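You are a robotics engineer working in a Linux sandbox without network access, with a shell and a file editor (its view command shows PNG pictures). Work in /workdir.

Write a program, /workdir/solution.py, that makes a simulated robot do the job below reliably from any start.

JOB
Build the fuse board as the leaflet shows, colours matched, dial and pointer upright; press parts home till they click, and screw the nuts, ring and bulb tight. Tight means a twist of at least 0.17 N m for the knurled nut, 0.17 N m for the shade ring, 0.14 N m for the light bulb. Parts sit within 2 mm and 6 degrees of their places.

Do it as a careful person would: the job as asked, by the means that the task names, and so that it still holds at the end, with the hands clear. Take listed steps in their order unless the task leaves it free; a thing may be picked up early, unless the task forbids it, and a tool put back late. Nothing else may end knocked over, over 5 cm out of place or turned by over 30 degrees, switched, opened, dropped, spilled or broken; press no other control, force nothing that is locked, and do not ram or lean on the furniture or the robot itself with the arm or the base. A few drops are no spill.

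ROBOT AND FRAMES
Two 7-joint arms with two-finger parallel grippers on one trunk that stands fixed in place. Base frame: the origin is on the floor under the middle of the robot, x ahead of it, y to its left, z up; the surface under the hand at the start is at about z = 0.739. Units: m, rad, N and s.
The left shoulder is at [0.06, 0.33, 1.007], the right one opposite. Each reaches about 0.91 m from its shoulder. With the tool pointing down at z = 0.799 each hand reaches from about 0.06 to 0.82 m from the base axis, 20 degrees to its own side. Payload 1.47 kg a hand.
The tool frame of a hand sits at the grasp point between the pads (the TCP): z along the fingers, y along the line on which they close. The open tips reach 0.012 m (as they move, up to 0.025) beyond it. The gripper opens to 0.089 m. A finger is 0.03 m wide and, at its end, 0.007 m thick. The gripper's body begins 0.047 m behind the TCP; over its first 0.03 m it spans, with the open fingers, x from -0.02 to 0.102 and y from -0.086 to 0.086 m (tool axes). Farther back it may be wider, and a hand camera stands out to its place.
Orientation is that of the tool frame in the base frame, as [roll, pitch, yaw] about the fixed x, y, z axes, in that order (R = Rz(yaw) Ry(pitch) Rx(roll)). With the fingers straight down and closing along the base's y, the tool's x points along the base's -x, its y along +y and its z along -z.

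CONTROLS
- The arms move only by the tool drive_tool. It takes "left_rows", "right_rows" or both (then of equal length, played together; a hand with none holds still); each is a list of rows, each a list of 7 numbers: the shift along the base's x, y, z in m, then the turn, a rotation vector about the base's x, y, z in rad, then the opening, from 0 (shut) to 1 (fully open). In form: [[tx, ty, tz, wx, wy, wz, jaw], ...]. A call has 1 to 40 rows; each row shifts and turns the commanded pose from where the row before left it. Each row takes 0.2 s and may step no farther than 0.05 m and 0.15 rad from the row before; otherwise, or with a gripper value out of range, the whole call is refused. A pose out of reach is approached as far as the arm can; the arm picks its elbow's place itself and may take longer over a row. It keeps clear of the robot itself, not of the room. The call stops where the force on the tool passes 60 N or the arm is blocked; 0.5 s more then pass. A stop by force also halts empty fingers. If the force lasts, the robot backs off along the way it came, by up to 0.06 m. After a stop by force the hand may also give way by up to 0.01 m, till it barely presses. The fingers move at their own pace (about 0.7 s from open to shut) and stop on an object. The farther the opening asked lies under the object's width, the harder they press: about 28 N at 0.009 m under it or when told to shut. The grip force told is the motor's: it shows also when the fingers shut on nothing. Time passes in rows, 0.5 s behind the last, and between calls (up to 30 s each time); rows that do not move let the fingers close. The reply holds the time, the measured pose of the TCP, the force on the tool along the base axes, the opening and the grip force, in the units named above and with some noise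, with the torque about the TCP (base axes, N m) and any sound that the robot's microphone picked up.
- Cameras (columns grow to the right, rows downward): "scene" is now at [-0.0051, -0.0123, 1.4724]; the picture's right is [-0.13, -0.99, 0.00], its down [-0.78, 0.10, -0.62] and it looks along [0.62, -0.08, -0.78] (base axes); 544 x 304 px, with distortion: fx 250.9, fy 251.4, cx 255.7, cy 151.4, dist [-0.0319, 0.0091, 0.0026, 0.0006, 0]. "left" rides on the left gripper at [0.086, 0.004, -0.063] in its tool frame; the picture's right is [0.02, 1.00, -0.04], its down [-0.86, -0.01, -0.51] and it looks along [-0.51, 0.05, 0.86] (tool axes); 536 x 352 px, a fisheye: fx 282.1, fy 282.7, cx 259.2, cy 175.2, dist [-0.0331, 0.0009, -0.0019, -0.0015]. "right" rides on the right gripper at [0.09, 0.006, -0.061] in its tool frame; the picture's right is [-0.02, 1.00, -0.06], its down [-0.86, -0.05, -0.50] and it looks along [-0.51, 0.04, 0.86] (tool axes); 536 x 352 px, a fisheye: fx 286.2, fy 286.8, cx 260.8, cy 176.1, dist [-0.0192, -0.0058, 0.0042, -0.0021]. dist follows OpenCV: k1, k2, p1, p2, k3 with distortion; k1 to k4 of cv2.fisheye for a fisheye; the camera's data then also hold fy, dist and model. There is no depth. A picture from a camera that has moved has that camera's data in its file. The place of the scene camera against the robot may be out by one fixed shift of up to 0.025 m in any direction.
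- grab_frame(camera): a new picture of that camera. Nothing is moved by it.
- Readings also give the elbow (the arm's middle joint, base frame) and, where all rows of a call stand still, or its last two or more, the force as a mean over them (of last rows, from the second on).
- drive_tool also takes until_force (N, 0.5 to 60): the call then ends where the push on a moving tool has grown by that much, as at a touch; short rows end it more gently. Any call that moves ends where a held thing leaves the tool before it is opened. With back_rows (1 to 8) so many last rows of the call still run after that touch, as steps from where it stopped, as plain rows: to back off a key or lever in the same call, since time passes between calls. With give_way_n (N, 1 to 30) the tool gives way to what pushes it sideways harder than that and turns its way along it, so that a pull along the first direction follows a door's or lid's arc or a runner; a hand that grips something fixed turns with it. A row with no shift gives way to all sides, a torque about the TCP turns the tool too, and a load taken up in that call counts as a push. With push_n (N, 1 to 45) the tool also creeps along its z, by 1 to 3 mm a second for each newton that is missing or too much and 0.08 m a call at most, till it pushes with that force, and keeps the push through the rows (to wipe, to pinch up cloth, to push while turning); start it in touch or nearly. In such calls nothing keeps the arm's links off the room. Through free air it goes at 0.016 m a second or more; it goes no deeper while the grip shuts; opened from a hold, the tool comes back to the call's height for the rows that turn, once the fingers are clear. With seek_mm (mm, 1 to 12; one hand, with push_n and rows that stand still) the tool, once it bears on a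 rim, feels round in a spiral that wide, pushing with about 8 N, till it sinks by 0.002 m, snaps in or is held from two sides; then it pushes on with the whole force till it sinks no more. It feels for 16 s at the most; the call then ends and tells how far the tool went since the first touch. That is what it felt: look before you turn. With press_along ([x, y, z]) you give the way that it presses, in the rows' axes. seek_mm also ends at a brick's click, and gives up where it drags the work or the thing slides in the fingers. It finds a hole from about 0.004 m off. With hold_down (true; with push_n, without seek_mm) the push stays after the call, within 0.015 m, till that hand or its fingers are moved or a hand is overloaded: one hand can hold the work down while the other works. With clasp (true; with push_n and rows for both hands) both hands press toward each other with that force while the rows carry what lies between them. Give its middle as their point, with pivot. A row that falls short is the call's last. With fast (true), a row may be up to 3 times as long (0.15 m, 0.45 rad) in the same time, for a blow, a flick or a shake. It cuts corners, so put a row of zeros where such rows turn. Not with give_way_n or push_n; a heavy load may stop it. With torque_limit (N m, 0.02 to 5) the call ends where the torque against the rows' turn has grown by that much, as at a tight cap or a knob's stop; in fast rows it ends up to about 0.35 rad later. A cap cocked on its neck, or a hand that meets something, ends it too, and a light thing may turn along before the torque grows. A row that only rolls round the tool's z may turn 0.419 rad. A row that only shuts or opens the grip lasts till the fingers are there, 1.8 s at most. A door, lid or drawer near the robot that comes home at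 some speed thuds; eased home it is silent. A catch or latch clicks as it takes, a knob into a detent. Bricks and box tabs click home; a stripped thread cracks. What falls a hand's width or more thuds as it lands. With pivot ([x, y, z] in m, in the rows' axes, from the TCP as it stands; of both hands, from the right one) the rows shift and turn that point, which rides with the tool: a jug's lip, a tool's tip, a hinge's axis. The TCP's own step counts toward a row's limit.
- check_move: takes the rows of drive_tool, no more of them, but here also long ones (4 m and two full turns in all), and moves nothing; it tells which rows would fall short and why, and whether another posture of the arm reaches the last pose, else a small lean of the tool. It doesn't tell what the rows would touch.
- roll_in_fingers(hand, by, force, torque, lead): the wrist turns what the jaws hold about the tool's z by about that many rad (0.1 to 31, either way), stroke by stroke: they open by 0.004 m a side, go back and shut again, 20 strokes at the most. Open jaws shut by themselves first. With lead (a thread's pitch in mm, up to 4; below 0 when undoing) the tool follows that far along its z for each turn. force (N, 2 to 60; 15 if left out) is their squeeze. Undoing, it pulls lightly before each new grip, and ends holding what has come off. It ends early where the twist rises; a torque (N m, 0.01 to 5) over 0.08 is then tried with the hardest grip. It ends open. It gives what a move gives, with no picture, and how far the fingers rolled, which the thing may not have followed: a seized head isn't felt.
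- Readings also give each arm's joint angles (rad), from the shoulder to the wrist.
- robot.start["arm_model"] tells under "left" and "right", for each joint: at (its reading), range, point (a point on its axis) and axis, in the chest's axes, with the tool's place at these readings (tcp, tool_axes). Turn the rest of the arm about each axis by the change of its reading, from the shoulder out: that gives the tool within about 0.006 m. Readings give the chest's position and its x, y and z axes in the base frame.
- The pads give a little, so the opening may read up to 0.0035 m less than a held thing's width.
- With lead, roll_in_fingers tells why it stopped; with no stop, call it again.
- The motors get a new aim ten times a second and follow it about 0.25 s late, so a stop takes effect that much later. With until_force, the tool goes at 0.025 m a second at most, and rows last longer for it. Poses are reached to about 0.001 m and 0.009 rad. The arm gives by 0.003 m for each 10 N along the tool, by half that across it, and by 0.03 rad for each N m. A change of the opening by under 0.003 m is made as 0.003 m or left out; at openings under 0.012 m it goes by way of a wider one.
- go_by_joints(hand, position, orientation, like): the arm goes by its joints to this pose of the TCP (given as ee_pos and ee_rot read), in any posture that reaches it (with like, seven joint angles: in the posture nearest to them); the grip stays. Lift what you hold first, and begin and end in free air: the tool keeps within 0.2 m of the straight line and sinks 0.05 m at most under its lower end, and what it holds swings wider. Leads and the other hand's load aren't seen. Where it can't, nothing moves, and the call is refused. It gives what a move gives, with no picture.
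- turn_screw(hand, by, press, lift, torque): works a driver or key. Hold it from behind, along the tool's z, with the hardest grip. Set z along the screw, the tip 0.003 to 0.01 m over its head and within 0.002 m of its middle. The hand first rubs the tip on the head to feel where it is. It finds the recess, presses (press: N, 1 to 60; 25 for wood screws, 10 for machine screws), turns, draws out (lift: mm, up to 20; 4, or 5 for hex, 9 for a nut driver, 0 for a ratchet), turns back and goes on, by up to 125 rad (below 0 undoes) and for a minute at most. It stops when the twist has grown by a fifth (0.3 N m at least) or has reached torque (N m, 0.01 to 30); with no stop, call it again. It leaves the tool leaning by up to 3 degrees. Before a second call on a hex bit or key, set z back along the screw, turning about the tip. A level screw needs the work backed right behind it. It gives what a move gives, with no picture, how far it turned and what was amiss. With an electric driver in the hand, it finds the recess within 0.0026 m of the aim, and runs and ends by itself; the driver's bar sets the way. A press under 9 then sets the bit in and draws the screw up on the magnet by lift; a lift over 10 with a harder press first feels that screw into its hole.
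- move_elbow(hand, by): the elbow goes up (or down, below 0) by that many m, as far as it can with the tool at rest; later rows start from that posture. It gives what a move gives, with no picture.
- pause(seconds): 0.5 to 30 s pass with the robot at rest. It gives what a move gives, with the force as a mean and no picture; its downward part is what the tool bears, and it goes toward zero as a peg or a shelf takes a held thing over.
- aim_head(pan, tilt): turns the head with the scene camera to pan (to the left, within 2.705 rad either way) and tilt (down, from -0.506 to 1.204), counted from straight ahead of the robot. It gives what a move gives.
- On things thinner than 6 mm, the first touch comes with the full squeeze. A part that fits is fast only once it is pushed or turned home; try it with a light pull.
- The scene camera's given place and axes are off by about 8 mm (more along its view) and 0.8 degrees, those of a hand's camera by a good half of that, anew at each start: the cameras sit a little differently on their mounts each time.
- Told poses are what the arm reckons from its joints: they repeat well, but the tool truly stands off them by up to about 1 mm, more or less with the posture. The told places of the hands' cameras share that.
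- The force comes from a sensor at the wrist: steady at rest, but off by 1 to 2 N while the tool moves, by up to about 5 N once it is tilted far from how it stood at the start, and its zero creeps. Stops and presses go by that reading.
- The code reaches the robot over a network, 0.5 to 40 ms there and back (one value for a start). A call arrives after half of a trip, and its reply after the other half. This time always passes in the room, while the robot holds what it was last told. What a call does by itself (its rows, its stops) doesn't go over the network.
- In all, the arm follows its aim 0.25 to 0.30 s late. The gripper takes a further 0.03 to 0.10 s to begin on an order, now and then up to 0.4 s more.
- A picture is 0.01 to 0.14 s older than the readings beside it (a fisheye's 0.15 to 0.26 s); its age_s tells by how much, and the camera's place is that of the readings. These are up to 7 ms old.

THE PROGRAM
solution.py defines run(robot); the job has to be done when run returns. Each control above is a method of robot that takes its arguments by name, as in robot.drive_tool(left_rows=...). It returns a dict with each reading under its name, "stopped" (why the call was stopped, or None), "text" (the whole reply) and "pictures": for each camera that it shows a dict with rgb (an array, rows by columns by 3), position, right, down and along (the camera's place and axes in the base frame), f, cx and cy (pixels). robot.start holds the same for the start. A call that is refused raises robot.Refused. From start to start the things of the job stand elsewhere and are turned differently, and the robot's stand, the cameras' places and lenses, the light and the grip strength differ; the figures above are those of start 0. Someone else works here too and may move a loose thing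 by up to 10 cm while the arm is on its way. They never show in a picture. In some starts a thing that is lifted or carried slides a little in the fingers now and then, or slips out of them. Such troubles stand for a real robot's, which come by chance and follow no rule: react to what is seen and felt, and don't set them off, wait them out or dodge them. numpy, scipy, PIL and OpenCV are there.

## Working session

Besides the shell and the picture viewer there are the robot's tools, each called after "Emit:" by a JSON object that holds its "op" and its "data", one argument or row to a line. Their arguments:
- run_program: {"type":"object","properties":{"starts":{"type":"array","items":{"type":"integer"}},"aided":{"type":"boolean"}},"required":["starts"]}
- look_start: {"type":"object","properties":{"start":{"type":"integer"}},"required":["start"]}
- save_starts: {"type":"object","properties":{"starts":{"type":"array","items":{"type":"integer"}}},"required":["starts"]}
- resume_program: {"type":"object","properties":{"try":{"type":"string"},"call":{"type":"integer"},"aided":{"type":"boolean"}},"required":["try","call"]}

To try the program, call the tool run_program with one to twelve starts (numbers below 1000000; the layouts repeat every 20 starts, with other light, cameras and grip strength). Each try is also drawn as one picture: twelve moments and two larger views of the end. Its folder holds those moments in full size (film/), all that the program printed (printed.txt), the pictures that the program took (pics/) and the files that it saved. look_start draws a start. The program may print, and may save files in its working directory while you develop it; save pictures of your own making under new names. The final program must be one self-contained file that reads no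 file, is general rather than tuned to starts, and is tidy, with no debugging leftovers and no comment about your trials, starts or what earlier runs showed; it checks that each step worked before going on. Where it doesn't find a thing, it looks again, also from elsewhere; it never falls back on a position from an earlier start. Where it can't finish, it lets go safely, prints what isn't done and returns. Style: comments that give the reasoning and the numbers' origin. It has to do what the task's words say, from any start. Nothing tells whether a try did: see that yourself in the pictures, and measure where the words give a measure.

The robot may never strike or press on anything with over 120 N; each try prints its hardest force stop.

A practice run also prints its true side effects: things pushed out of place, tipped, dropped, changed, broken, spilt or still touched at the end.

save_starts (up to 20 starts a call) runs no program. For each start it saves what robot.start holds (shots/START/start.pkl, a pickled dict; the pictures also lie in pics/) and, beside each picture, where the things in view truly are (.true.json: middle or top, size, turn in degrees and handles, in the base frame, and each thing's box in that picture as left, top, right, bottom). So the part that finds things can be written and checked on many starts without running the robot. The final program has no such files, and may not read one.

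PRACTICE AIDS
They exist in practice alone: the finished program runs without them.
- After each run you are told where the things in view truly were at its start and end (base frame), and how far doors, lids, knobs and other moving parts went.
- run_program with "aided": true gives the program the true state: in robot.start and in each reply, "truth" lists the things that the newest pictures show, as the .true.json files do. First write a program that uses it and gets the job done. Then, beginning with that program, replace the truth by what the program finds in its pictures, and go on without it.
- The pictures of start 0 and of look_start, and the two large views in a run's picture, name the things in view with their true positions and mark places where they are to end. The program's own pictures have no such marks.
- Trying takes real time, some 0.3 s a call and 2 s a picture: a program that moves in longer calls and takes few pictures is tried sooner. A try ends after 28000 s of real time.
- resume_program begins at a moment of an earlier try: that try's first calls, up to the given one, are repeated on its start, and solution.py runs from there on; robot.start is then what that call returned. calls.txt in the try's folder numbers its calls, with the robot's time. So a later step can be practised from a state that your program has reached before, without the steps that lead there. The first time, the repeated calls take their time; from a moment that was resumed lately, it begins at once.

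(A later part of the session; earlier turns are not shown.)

View /workdir/v/m0.png

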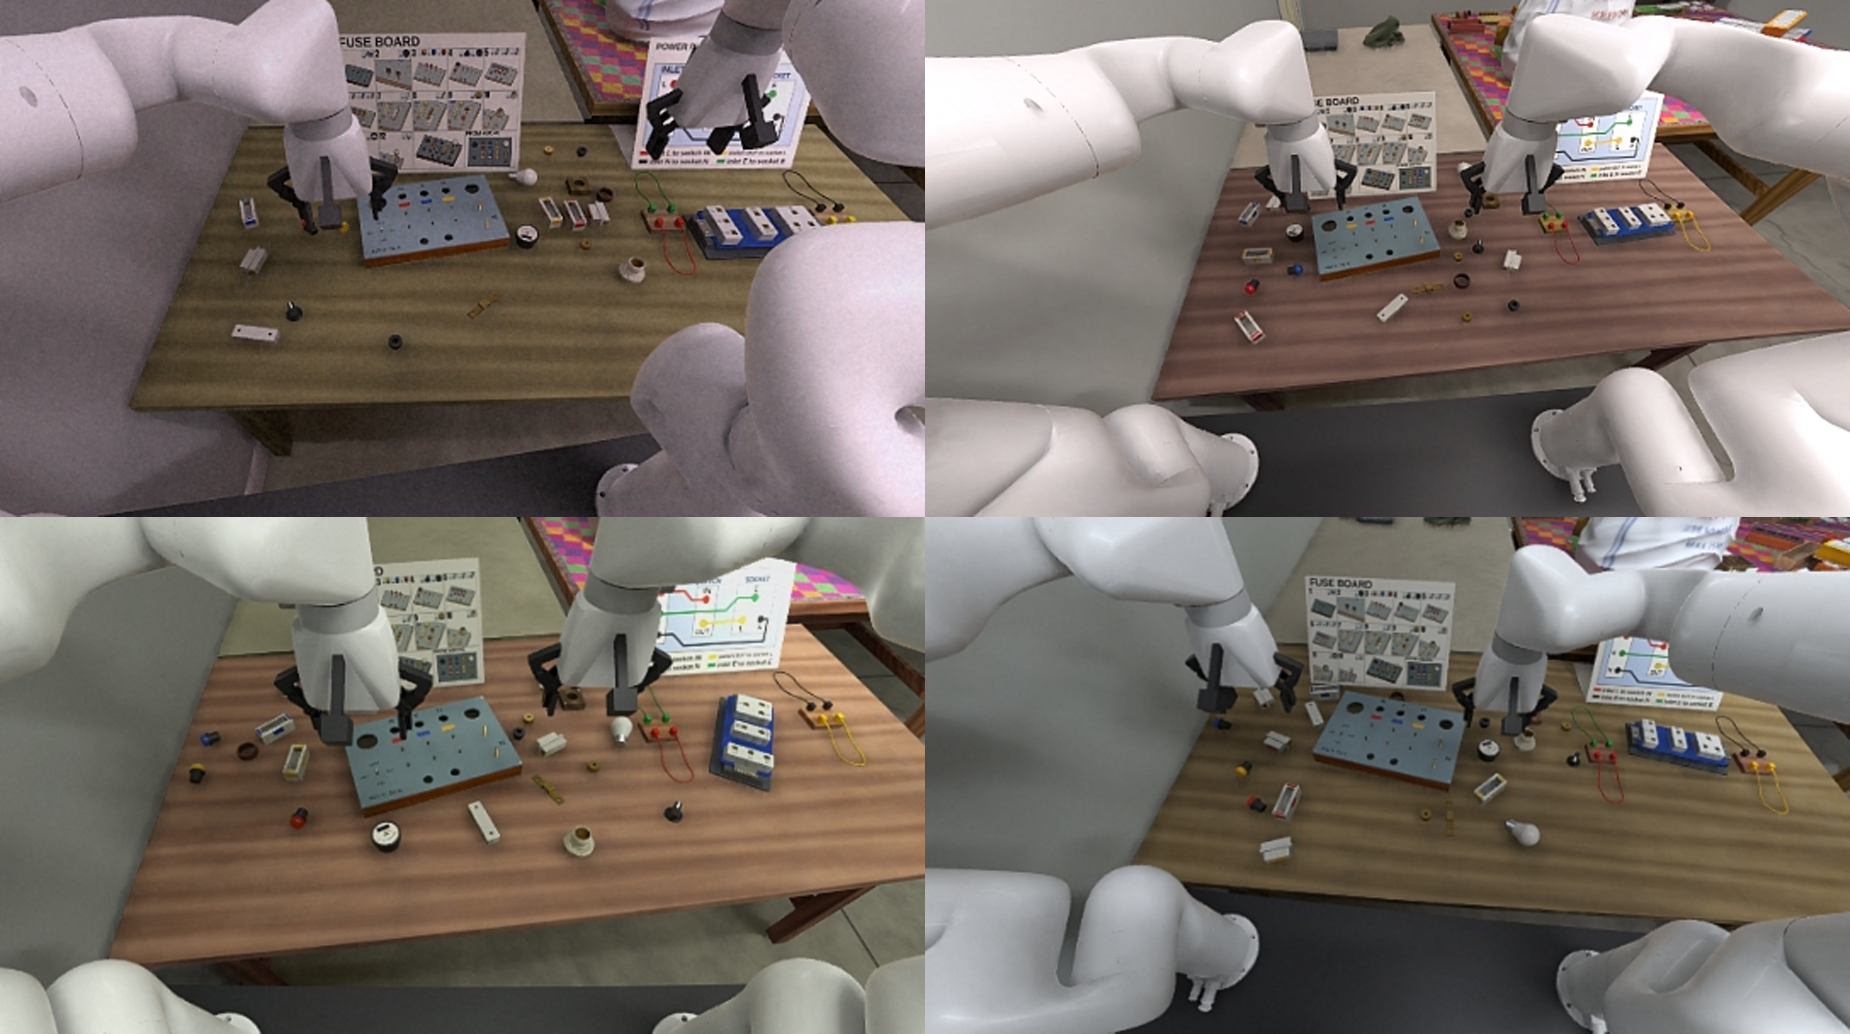

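View /workdir/v/m4.png

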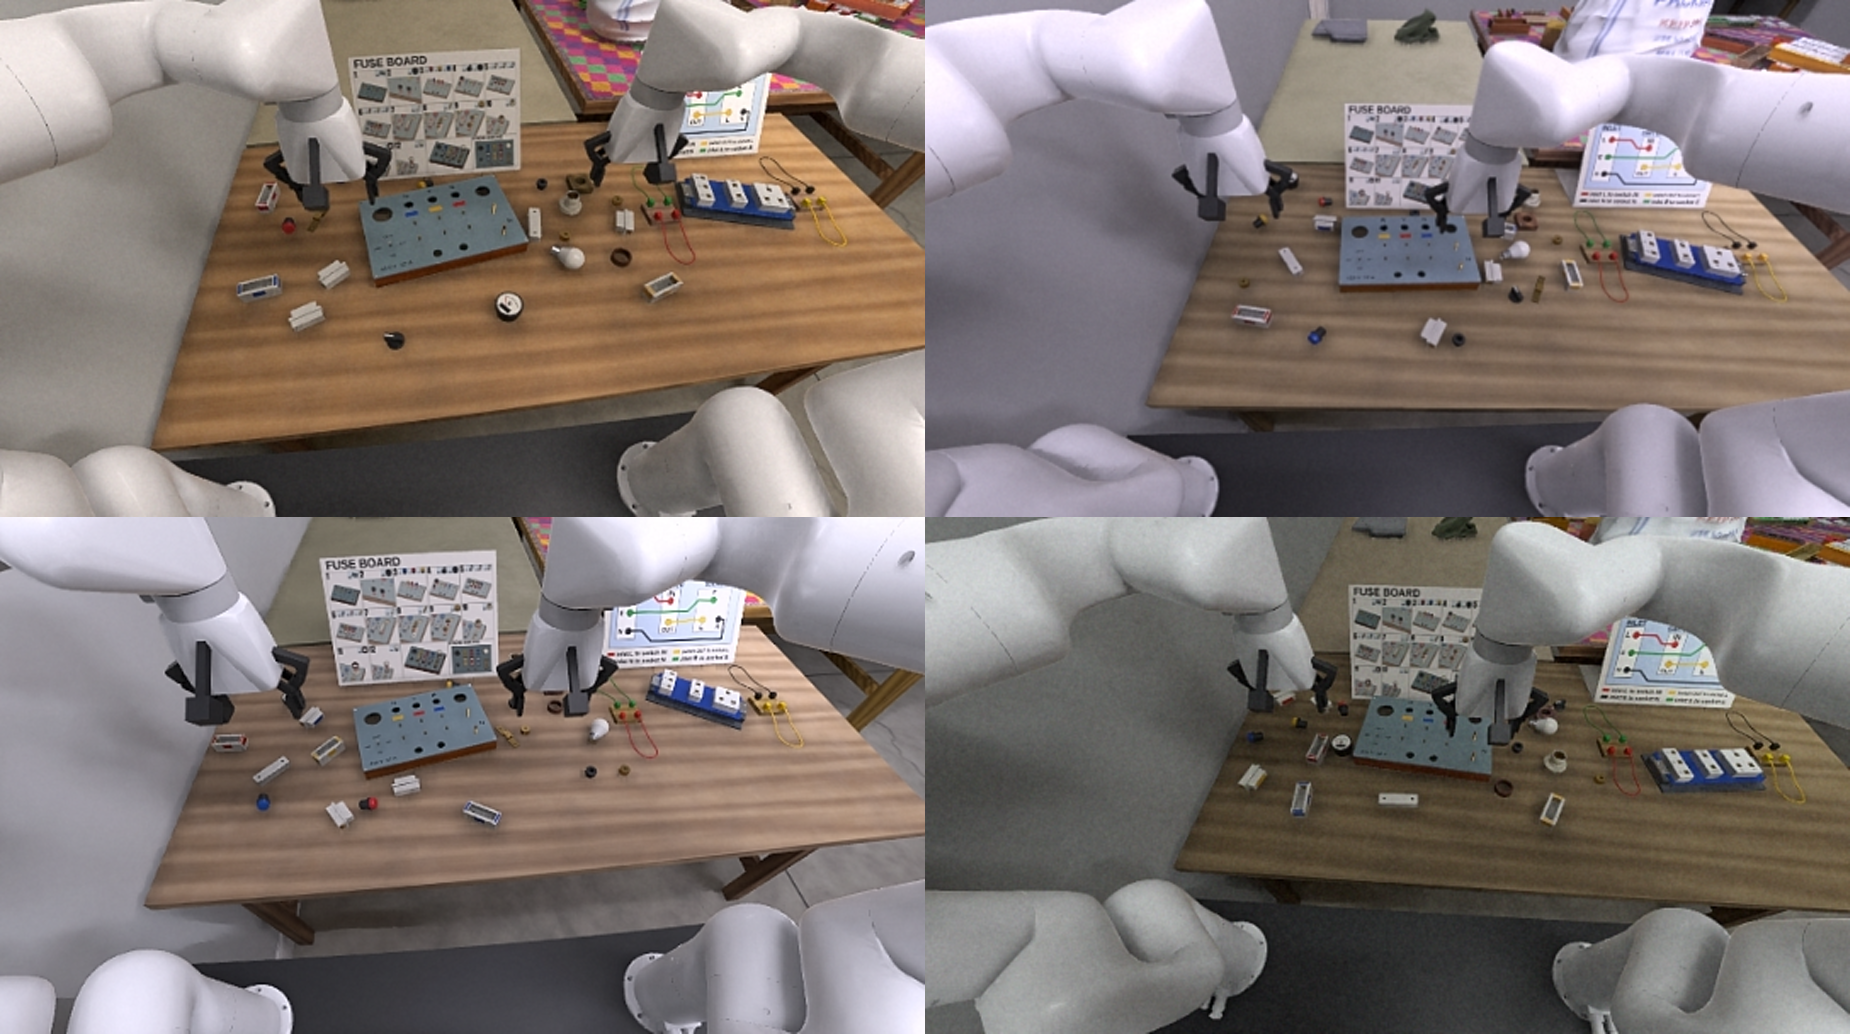

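View /workdir/v/m8.png

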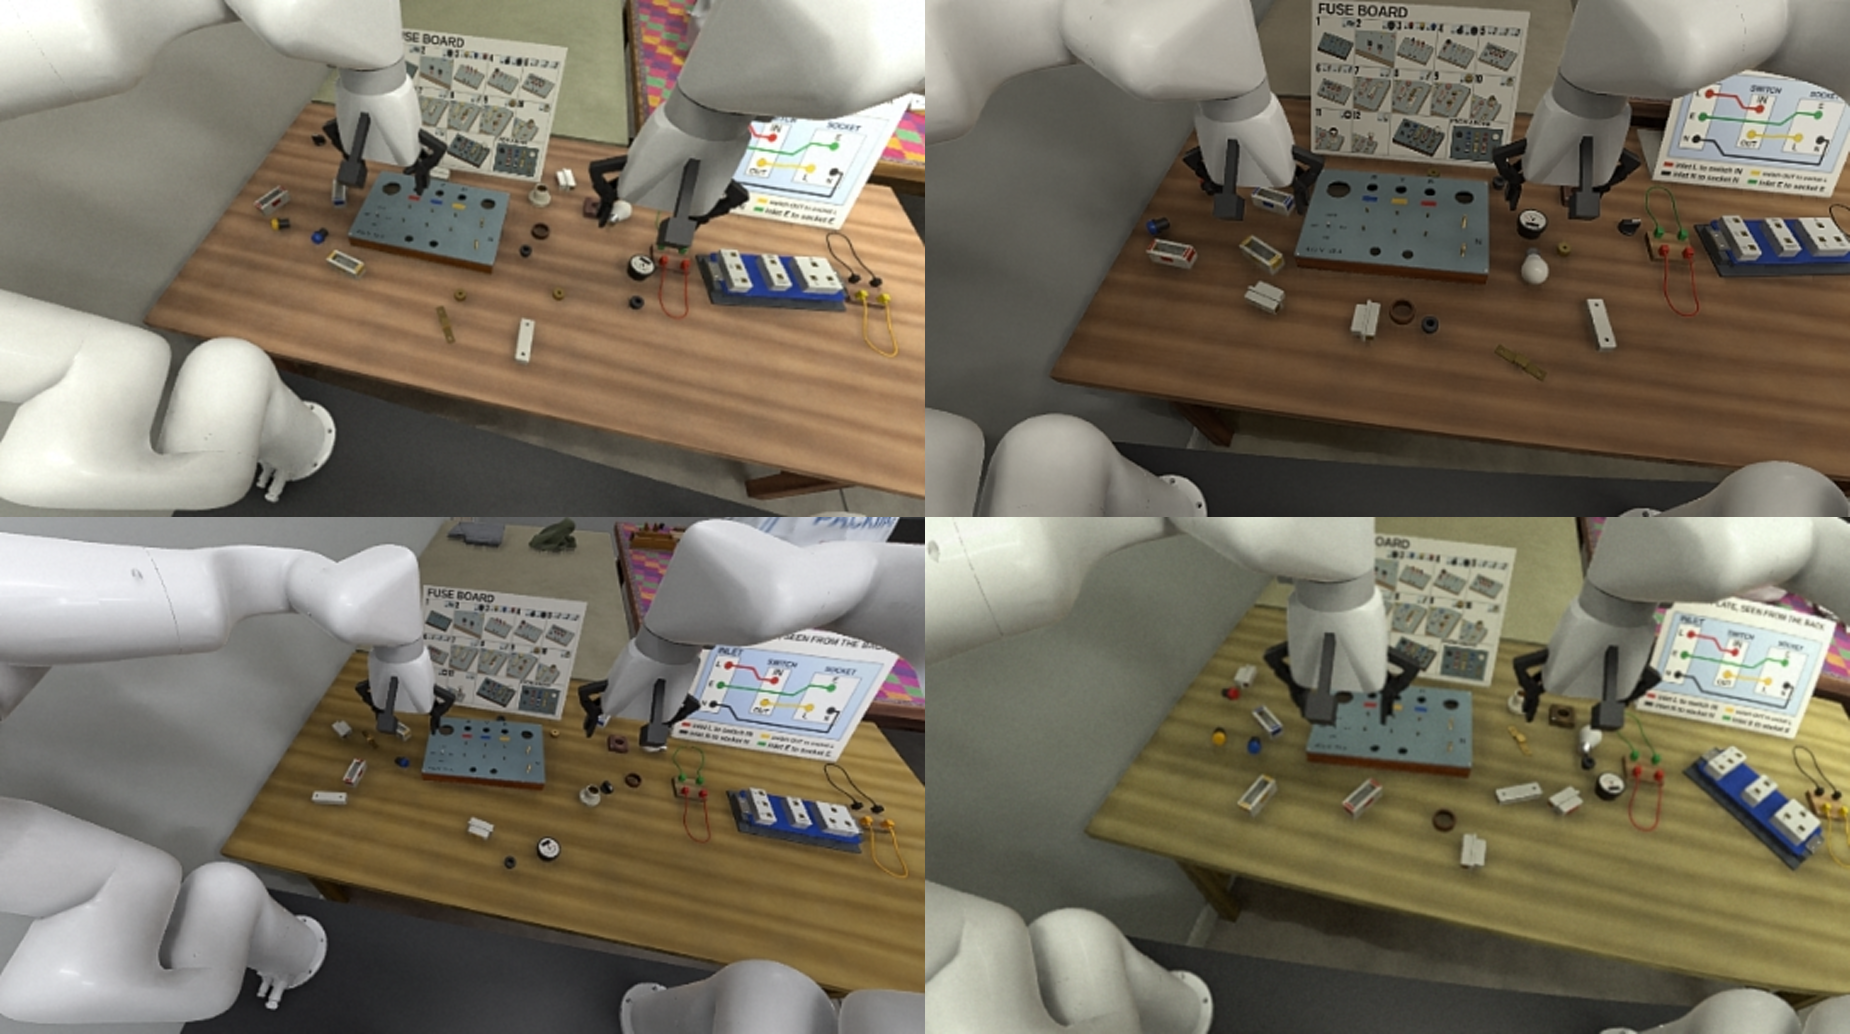

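View /workdir/v/m12.png

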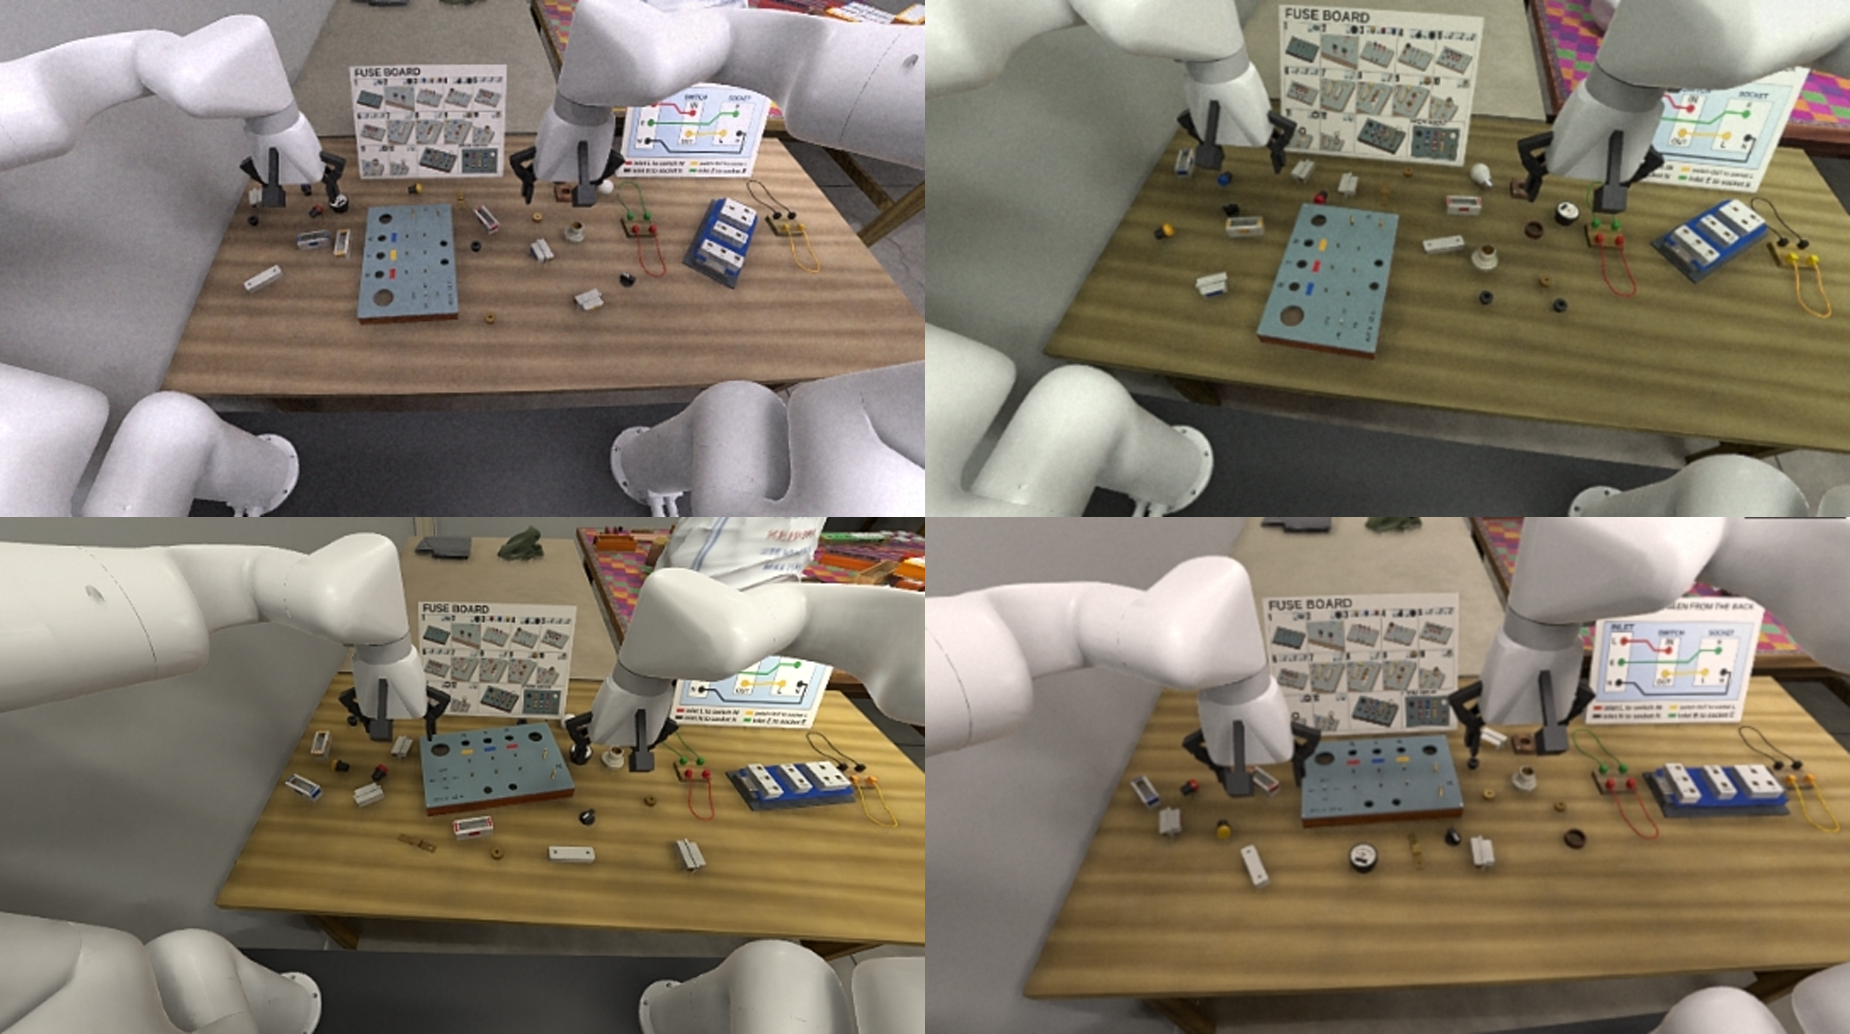

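View /workdir/v/m16.png

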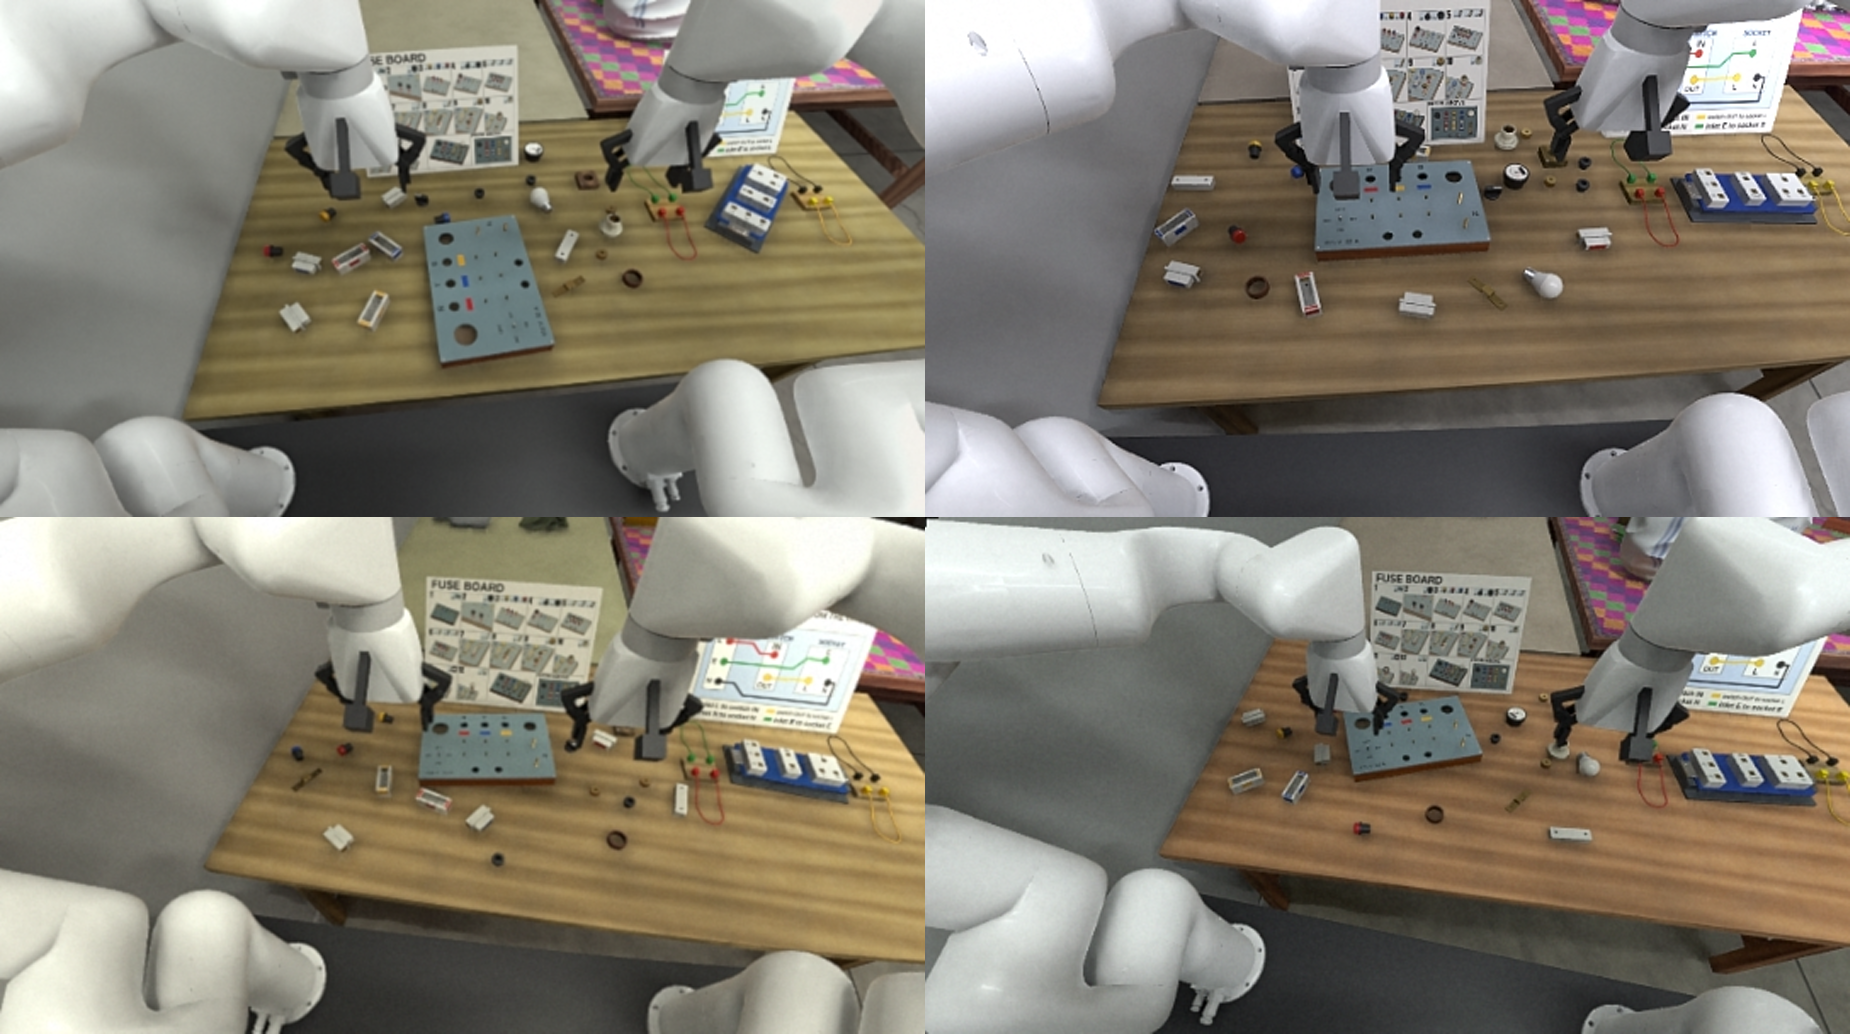

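```bash
mkdir -p /workdir/dev && cd /workdir && cat > dev/base.py <<'E'
import numpy as np, cv2, pickle, os, sys, time
from scipy.spatial.transform import Rotation as Rot
def rot(v): return Rot.from_rotvec(np.asarray(v,float)).as_matrix()
def rz(a): return rot([0,0,a])
def ry(a): return rot([0,a,0])
def rx(a): return rot([a,0,0])
DOWN=np.diag([-1.,1,-1])
LOG=[]
class Arm:
    def __init__(s,robot,name):
        s.r=robot; s.n=name; s.take(robot.start); s.sync(); s.jaw=min(1,s.gap/0.089)
    def take(s,rep):
        s.rep=rep
        s.p=np.array(rep[s.n+'_ee_pos']); s.R=Rot.from_euler('xyz',rep[s.n+'_ee_rot']).as_matrix()
        s.f=np.array(rep[s.n+'_ft_force']); s.t=np.array(rep[s.n+'_torque']); s.gap=rep[s.n+'_finger_gap']; s.q=np.array(rep[s.n+'_joint angles'])
        return rep
    def sync(s): s.cp=s.p.copy(); s.cR=s.R.copy()
    def rows(s,p=None,R=None,jaw=None,step=0.04,turn=0.14):
        p=s.cp if p is None else np.array(p,float); R=s.cR if R is None else R
        if jaw is not None: s.jaw=jaw
        d=p-s.cp; w=Rot.from_matrix(R@s.cR.T).as_rotvec()
        n=max(1,int(np.ceil(max(np.linalg.norm(d)/step,np.linalg.norm(w)/turn))))
        s.cp=p; s.cR=R
        return [[*map(float,d/n),*map(float,w/n),float(s.jaw)]]*n
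    def drive(s,rows,**k):
        for i in range(0,len(rows),40):
            rep=s.take(s.r.drive_tool(**{s.n+'_rows':rows[i:i+40]},**k))
            if rep['stopped']: print('STOP',rep['stopped']); s.sync(); break
        return rep
    def go(s,p=None,R=None,jaw=None,step=0.04,turn=0.14,**k):
        rep=s.drive(s.rows(p,R,jaw,step,turn),**k)
        print(s.n,'at',s.p.round(4),'err mm',((s.p-s.cp)*1000).round(2),'deg',np.degrees(Rot.from_matrix(s.R@s.cR.T).as_rotvec()).round(2),'q',s.q,'f',s.f,'gap',s.gap,'t',rep['clock'])
        return rep
    def snap(s,tag=''):
        s.r.pause(seconds=0.5)
        rep=s.r.grab_frame(camera=s.n)
        LOG.append((tag,rep)); return rep
def dump(): pickle.dump(LOG,open('log.pkl','wb'))
E
cat dev/base.py > solution.py; cat >> solution.py <<'E'
def run(robot):
    print(os.getcwd(), [k for k in dir(robot) if k[0]!='_'])
    for t in robot.start.get('truth',[]): print(t)
    L=Arm(robot,'left'); Rr=Arm(robot,'right')
    rep=L.go([0.62,-0.1,1.0],DOWN); print(rep['text'])
    rep=L.snap('board'); print(rep['text'], rep.keys()); print({k:v for k,v in rep['pictures']['left'].items() if k!='rgb'})
    for t in rep.get('truth',[]): print(t)
    for z,x in ((1.13,0.86),(1.04,0.835),(0.95,0.81)):
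        for y in (0.08,-0.03,-0.14,-0.24):
            L.go([x-0.03,y,z],ry(-0.6)@DOWN)
            L.snap('leaf')
    dump()
E
```

```text
(no output)
```

Emit:
{"op": "run_program", "data": {
  "starts": [0],
  "aided": true
}}

```text
start 0: the program ran to its end; ended at 35 s after 39 calls; force stops 0; side effects: none; picture: runs/003_start0/film.png
truly, at the start (base frame, m): fuse board middle [0.677, -0.101, 0.772], turned -87.0 degrees; neutral block middle [0.434, 0.261, 0.748], turned -15.0 degrees; brass link middle [0.442, -0.178, 0.745], turned 33.0 degrees; red-marked fuse base middle [0.647, -0.435, 0.753], turned 89.0 degrees; red-marked fuse carrier middle [0.644, -0.492, 0.752], turned 83.0 degrees; pilot lamp middle [0.692, 0.17, 0.753], turned -145.0 degrees; blue-marked fuse base middle [0.759, 0.313, 0.753], turned -77.0 degrees; blue-marked fuse carrier middle [0.828, 0.075, 0.752], turned -107.0 degrees; pilot lamp middle [0.831, 0.0, 0.753], turned 74.0 degrees; yellow-marked fuse base middle [0.663, -0.382, 0.753], turned -85.0 degrees; yellow-marked fuse carrier middle [0.612, 0.286, 0.752], turned 71.0 degrees; pilot lamp middle [0.689, 0.1, 0.753], turned 31.0 degrees; voltmeter middle [0.592, -0.306, 0.755], turned -119.0 degrees; selector knob middle [0.475, 0.194, 0.75], turned -73.0 degrees; cable bush middle [0.872, -0.539, 0.75], turned -16.0 degrees; cable bush middle [0.38, 0.002, 0.75], turned 161.0 degrees
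truly, at the end (base frame, m): fuse board middle [0.677, -0.101, 0.772], turned -87.0 degrees; neutral block middle [0.434, 0.261, 0.748], turned -15.0 degrees; brass link middle [0.442, -0.178, 0.745], turned 33.0 degrees; red-marked fuse base middle [0.647, -0.435, 0.753], turned 89.0 degrees; red-marked fuse carrier middle [0.644, -0.492, 0.752], turned 83.0 degrees; pilot lamp middle [0.692, 0.17, 0.753], turned -145.0 degrees; blue-marked fuse base middle [0.759, 0.313, 0.753], turned -77.0 degrees; blue-marked fuse carrier middle [0.828, 0.075, 0.752], turned -107.0 degrees; pilot lamp middle [0.831, 0.0, 0.753], turned 74.0 degrees; yellow-marked fuse base middle [0.663, -0.382, 0.753], turned -85.0 degrees; yellow-marked fuse carrier middle [0.612, 0.286, 0.752], turned 71.0 degrees; pilot lamp middle [0.689, 0.1, 0.753], turned 31.0 degrees; voltmeter middle [0.592, -0.306, 0.755], turned -119.0 degrees; selector knob middle [0.475, 0.194, 0.75], turned -73.0 degrees; cable bush middle [0.872, -0.539, 0.75], turned -16.0 degrees; cable bush middle [0.38, 0.002, 0.75], turned 161.0 degrees
75], 'size': [0.026, 0.024, 0.02], 'yaw': -16.0, 'tilt': 0, 'foot_top_z': [0.739, 0.76]}
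{'name': 'cable bush', 'centre': [0.38, 0.002, 0.75], 'size': [0.026, 0.024, 0.02], 'yaw': 161.0, 'tilt': 0, 'foot_top_z': [0.739, 0.76]}
left at [0.7942 0.09   1.124 ] err mm [-35.8  10.   -6. ] deg [ 0.03  1.78 -0.19] q [ 0.391  0.909 -0.073  0.449 -0.14   1.251 -2.777] f [-0.1 -0.7  0.4] gap 0.0889 t 5.4
left at [0.7934 0.0845 1.1222] err mm [-36.6 114.5  -7.8] deg [-0.03  1.78 -0.11] q [ 0.398  0.934 -0.077  0.41  -0.14   1.265 -2.768] f [ 0.4  0.  -0.3] gap 0.0889 t 7.1
left at [0.792  0.0798 1.1215] err mm [-38.  219.8  -8.5] deg [-0.03  1.78 -0.11] q [ 0.405  0.939 -0.08   0.403 -0.14   1.269 -2.763] f [ 0.3 -0.3 -0.3] gap 0.0889 t 8.9
left at [0.7907 0.0761 1.1218] err mm [-39.3 316.1  -8.2] deg [-0.02  1.66 -0.1 ] q [ 0.412  0.939 -0.084  0.401 -0.14   1.271 -2.758] f [ 0.4 -0.1 -0.3] gap 0.0889 t 10.7
STOP stopped in row 9 (left hand): the arm was blocked (forearm on something outside); the commanded pose is now the measured one
left at [0.7675 0.3305 1.0443] err mm [0. 0. 0.] deg [0. 0. 0.] q [-0.281  0.421  0.342  1.515 -0.213  0.668 -3.03 ] f [0.6 0.2 0. ] gap 0.0889 t 14.9
left at [0.7992 0.0061 1.0405] err mm [-5.8 36.1  0.5] deg [ 0.17  0.17 -0.09] q [ 0.445  1.089  0.19   0.382 -0.478  1.162 -2.58 ] f [ 0.1 -0.5  0.2] gap 0.0889 t 18.8
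left at [0.798  0.0037 1.0394] err mm [ -7.  143.7  -0.6] deg [0.22 0.23 0.06] q [ 0.447  1.075  0.182  0.41  -0.473  1.15  -2.569] f [ 0.6 -0.3  0. ] gap 0.0889 t 20.6
left at [0.7975 0.0015 1.0395] err mm [ -7.5 241.5  -0.5] deg [ 0.17  0.17 -0.09] q [ 0.452  1.08   0.178  0.403 -0.469  1.15  -2.569] f [ 0.4 -0.3 -0.4] gap 0.0889 t 22.5
STOP stopped in row 9 (left hand): the arm was blocked (forearm on something outside); the commanded pose is now the measured one
left at [0.7761 0.2604 0.9656] err mm [0. 0. 0.] deg [0. 0. 0.] q [-0.253  0.539  0.428  1.597 -0.517  0.492 -2.7  ] f [ 0.3  0.  -0.3] gap 0.0889 t 26.7
left at [ 0.7811 -0.0293  0.9508] err mm [1.1 0.7 0.8] deg [ 0.02 -0.23  0.33] q [ 0.386  0.956  0.297  0.885 -0.7    0.871 -2.302] f [0.2 0.1 0. ] gap 0.0889 t 29.9
left at [ 0.7786 -0.0731  0.9497] err mm [-1.4 66.9 -0.3] deg [-0.08 -0.06 -0.14] q [ 0.555  1.271  0.232  0.307 -0.6    1.094 -2.426] f [ 0.7 -0.3  0.3] gap 0.0889 t 32.0
left at [ 0.778  -0.0749  0.9497] err mm [ -2.  165.1  -0.3] deg [-0.08 -0.11 -0.14] q [ 0.55   1.241  0.229  0.365 -0.604  1.072 -2.409] f [ 0.3 -0.3 -0.3] gap 0.0889 t 33.8
```

```bash
cd /workdir; ls -R runs/003_start0 | head -70; grep -v "^{'name" runs/003_start0/printed.txt | head -40; head -12 runs/003_start0/calls.txt | cut -c1-300; grep "^{'name" runs/003_start0/printed.txt | cut -d, -f1 | sort | uniq -c
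```

```text
runs/003_start0:
calls.txt
film
film.png
log.pkl
pics
printed.txt
solution.py

runs/003_start0/film:
00_0s.png
01_5s.png
02_5s.png
03_11s.png
04_16s.png
05_16s.png
06_22s.png
07_22s.png
08_27s.png
09_32s.png
10_32s.png
11_35s.png

runs/003_start0/pics:
000_left.json
000_left.png
000_right.json
000_right.png
000_scene.json
000_scene.png
003_left.json
003_left.png
007_left.json
007_left.png
010_left.json
010_left.png
013_left.json
013_left.png
017_left.json
017_left.png
021_left.json
021_left.png
024_left.json
024_left.png
028_left.json
028_left.png
031_left.json
031_left.png
035_left.json
035_left.png
038_left.json
038_left.png
042_left.json
042_left.png
045_left.json
045_left.png
/workdir/runs/003_start0 ['Refused', 'start']
left at [ 0.5992 -0.0808  1.0019] err mm [-20.8  19.2   1.9] deg [0.09 0.   0.03] q [ 0.609  1.002  0.185  0.422 -0.159  1.723 -2.456] f [ 0.   0.2 -0.2] gap 0.0889 t 2.1
clock: 2.1
left_ee_pos: [0.5992, -0.0808, 1.0019]
left_ee_rot: [3.14, 0.0, -3.141]
left_ft_force: [0.0, 0.2, -0.2]
left_torque: [-0.03, -0.01, 0.0]
left_finger_gap: 0.0889
left_grasp_force: 0.0
left_joint angles: [0.609, 1.002, 0.185, 0.422, -0.159, 1.723, -2.456]
left_elbow: [0.2799, 0.1649, 1.1212]
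left hand out of reach, approached as far as the arm can: row 6 (row 6: the arm is stretched; short by 0.028 m and 0.0 rad)
right_ee_pos: [0.4542, -0.4457, 1.0906]
right_ee_rot: [3.141, 0.0, -3.142]
right_ft_force: [0.1, -0.2, 0.0]
right_torque: [0.03, 0.02, 0.0]
right_finger_gap: 0.0889
right_grasp_force: 0.0
right_joint angles: [-1.248, -0.349, 0.794, 1.918, 0.248, 1.477, 2.634]
right_elbow: [0.075, -0.2559, 1.295]
left joints allow a turn about the tool's z of: [0.524, -5.585]
chest position: [-0.0001, 0.0001, 1.0069]
chest axes: [[1.0, 0.0, 0.0], [0.0, 1.0, 0.0], [0.0, 0.0, 1.0]]
head pan, tilt: [-0.127, 0.897]
taken dict_keys(['stopped', 'text', 'taken', 'truth', 'pictures'])
{'position': array([ 0.513 , -0.077 ,  1.0651]), 'right': array([-0.019 ,  0.999 ,  0.0425]), 'down': array([ 0.8592, -0.0054,  0.5115]), 'along': array([ 0.5112,  0.0462, -0.8583]), 'f': 282.1, 'cx': 259.2, 'cy': 175.2, 'fy': 282.7, 'dist': array([-0.0331,  0.0009, -0.0019, -0.0015]), 'model': 'fisheye', 'age_s': 0.197}
left at [0.7942 0.09   1.124 ] err mm [-35.8  10.   -6. ] deg [ 0.03  1.78 -0.19] q [ 0.391  0.909 -0.073  0.449 -0.14   1.251 -2.777] f [-0.1 -0.7  0.4] gap 0.0889 t 5.4
left at [0.7934 0.0845 1.1222] err mm [-36.6 114.5  -7.8] deg [-0.03  1.78 -0.11] q [ 0.398  0.934 -0.077  0.41  -0.14   1.265 -2.768] f [ 0.4  0.  -0.3] gap 0.0889 t 7.1
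left at [0.792  0.0798 1.1215] err mm [-38.  219.8  -8.5] deg [-0.03  1.78 -0.11] q [ 0.405  0.939 -0.08   0.403 -0.14   1.269 -2.763] f [ 0.3 -0.3 -0.3] gap 0.0889 t 8.9
left at [0.7907 0.0761 1.1218] err mm [-39.3 316.1  -8.2] deg [-0.02  1.66 -0.1 ] q [ 0.412  0.939 -0.084  0.401 -0.14   1.271 -2.758] f [ 0.4 -0.1 -0.3] gap 0.0889 t 10.7
STOP stopped in row 9 (left hand): the arm was blocked (forearm on something outside); the commanded pose is now the measured one
left at [0.7675 0.3305 1.0443] err mm [0. 0. 0.] deg [0. 0. 0.] q [-0.281  0.421  0.342  1.515 -0.213  0.668 -3.03 ] f [0.6 0.2 0. ] gap 0.0889 t 14.9
left at [0.7992 0.0061 1.0405] err mm [-5.8 36.1  0.5] deg [ 0.17  0.17 -0.09] q [ 0.445  1.089  0.19   0.382 -0.478  1.162 -2.58 ] f [ 0.1 -0.5  0.2] gap 0.0889 t 18.8
left at [0.798  0.0037 1.0394] err mm [ -7.  143.7  -0.6] deg [0.22 0.23 0.06] q [ 0.447  1.075  0.182  0.41  -0.473  1.15  -2.569] f [ 0.6 -0.3  0. ] gap 0.0889 t 20.6
left at [0.7975 0.0015 1.0395] err mm [ -7.5 241.5  -0.5] deg [ 0.17  0.17 -0.09] q [ 0.452  1.08   0.178  0.403 -0.469  1.15  -2.569] f [ 0.4 -0.3 -0.4] gap 0.0889 t 22.5
STOP stopped in row 9 (left hand): the arm was blocked (forearm on something outside); the commanded pose is now the measured one
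left at [0.7761 0.2604 0.9656] err mm [0. 0. 0.] deg [0. 0. 0.] q [-0.253  0.539  0.428  1.597 -0.517  0.492 -2.7  ] f [ 0.3  0.  -0.3] gap 0.0889 t 26.7
left at [ 0.7811 -0.0293  0.9508] err mm [1.1 0.7 0.8] deg [ 0.02 -0.23  0.33] q [ 0.386  0.956  0.297  0.885 -0.7    0.871 -2.302] f [0.2 0.1 0. ] gap 0.0889 t 29.9
left at [ 0.7786 -0.0731  0.9497] err mm [-1.4 66.9 -0.3] deg [-0.08 -0.06 -0.14] q [ 0.555  1.271  0.232  0.307 -0.6    1.094 -2.426] f [ 0.7 -0.3  0.3] gap 0.0889 t 32.0
left at [ 0.778  -0.0749  0.9497] err mm [ -2.  165.1  -0.3] deg [-0.08 -0.11 -0.14] q [ 0.55   1.241  0.229  0.365 -0.604  1.072 -2.409] f [ 0.3 -0.3 -0.3] gap 0.0889 t 33.8
1 2.1 s drive_tool
2 3.1 s pause
3 3.1 s grab_frame
4 5.4 s drive_tool
5 6.4 s pause
6 6.4 s grab_frame
7 7.1 s drive_tool
8 8.1 s pause
9 8.1 s grab_frame
10 8.9 s drive_tool
11 9.9 s pause
12 9.9 s grab_frame
      2 {'name': 'blue-marked fuse base'
      2 {'name': 'blue-marked fuse carrier'
      2 {'name': 'brass link'
      4 {'name': 'cable bush'
      2 {'name': 'fuse board'
      2 {'name': 'neutral block'
      6 {'name': 'pilot lamp'
      2 {'name': 'red-marked fuse base'
      2 {'name': 'red-marked fuse carrier'
      2 {'name': 'selector knob'
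      2 {'name': 'voltmeter'
      2 {'name': 'yellow-marked fuse base'
      2 {'name': 'yellow-marked fuse carrier'
```

View /workdir/runs/003_start0/film.png

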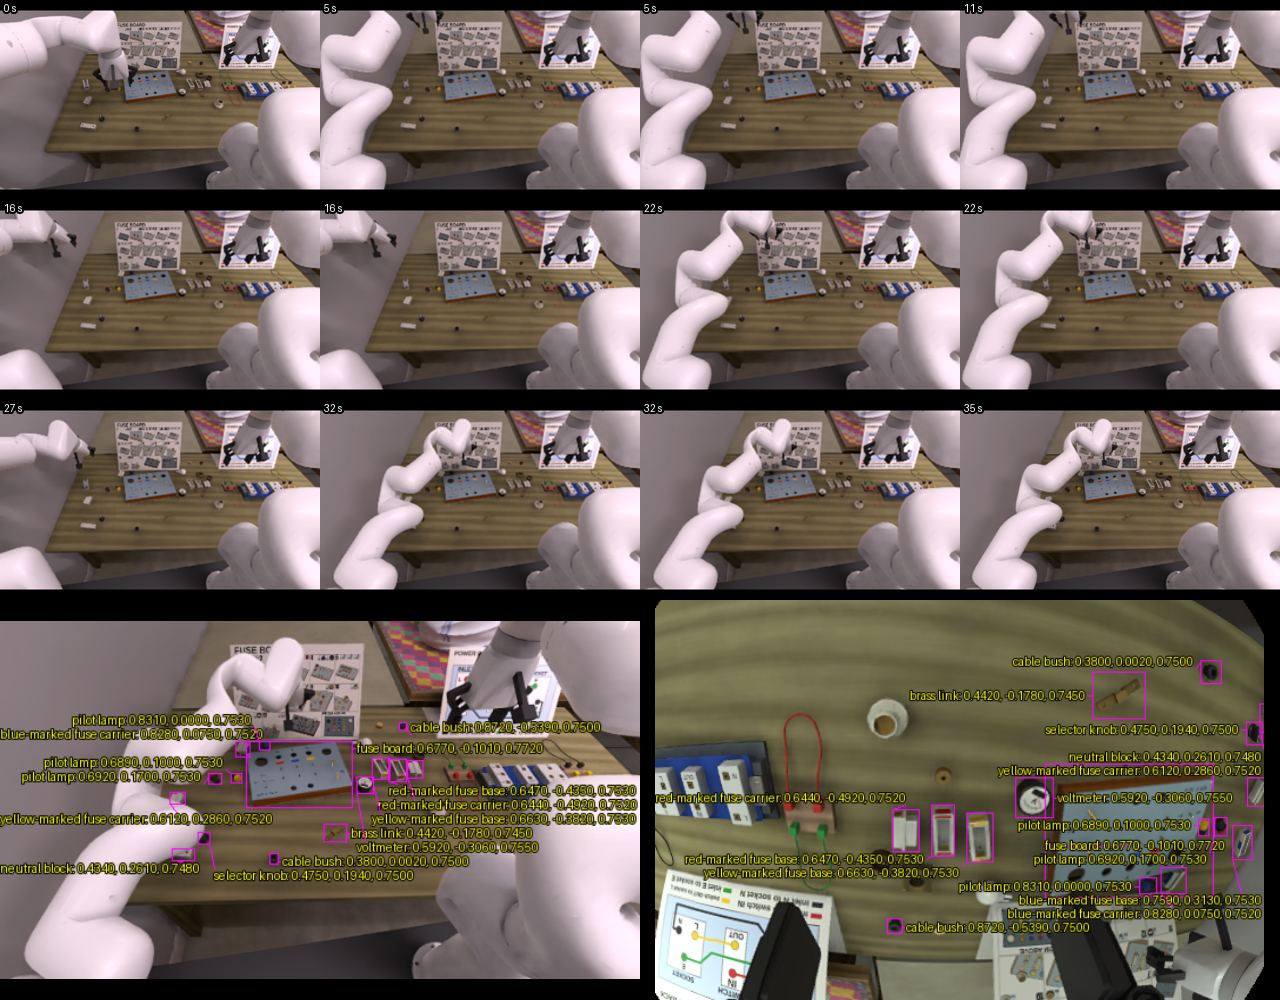

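```bash
cd /workdir; cat > dev/show.py <<'E'
import sys,cv2,numpy as np
# show.py out scale cols flip files...
out,sc,cols,flip=sys.argv[1],float(sys.argv[2]),int(sys.argv[3]),int(sys.argv[4])
ims=[]
for f in sys.argv[5:]:
    i=cv2.imread(f)
    if flip: i=i[::-1,::-1]
    i=cv2.resize(i,None,fx=sc,fy=sc,interpolation=cv2.INTER_CUBIC if sc>1 else cv2.INTER_AREA)
    cv2.putText(i,f.split('/')[-1][:-4],(3,12),0,0.4,(0,255,255),1); ims.append(i)
h=max(i.shape[0] for i in ims); w=max(i.shape[1] for i in ims)
rows=-(-len(ims)//cols); M=np.zeros((rows*h,cols*w,3),np.uint8)
for k,i in enumerate(ims): M[k//cols*h:k//cols*h+i.shape[0],k%cols*w:k%cols*w+i.shape[1]]=i
cv2.imwrite(out,M)
E
P=runs/003_start0/pics; python3 dev/show.py v/a.png 1.7 2 1 $P/003_left.png $P/007_left.png $P/021_left.png $P/042_left.png
```

```text
(no output)
```

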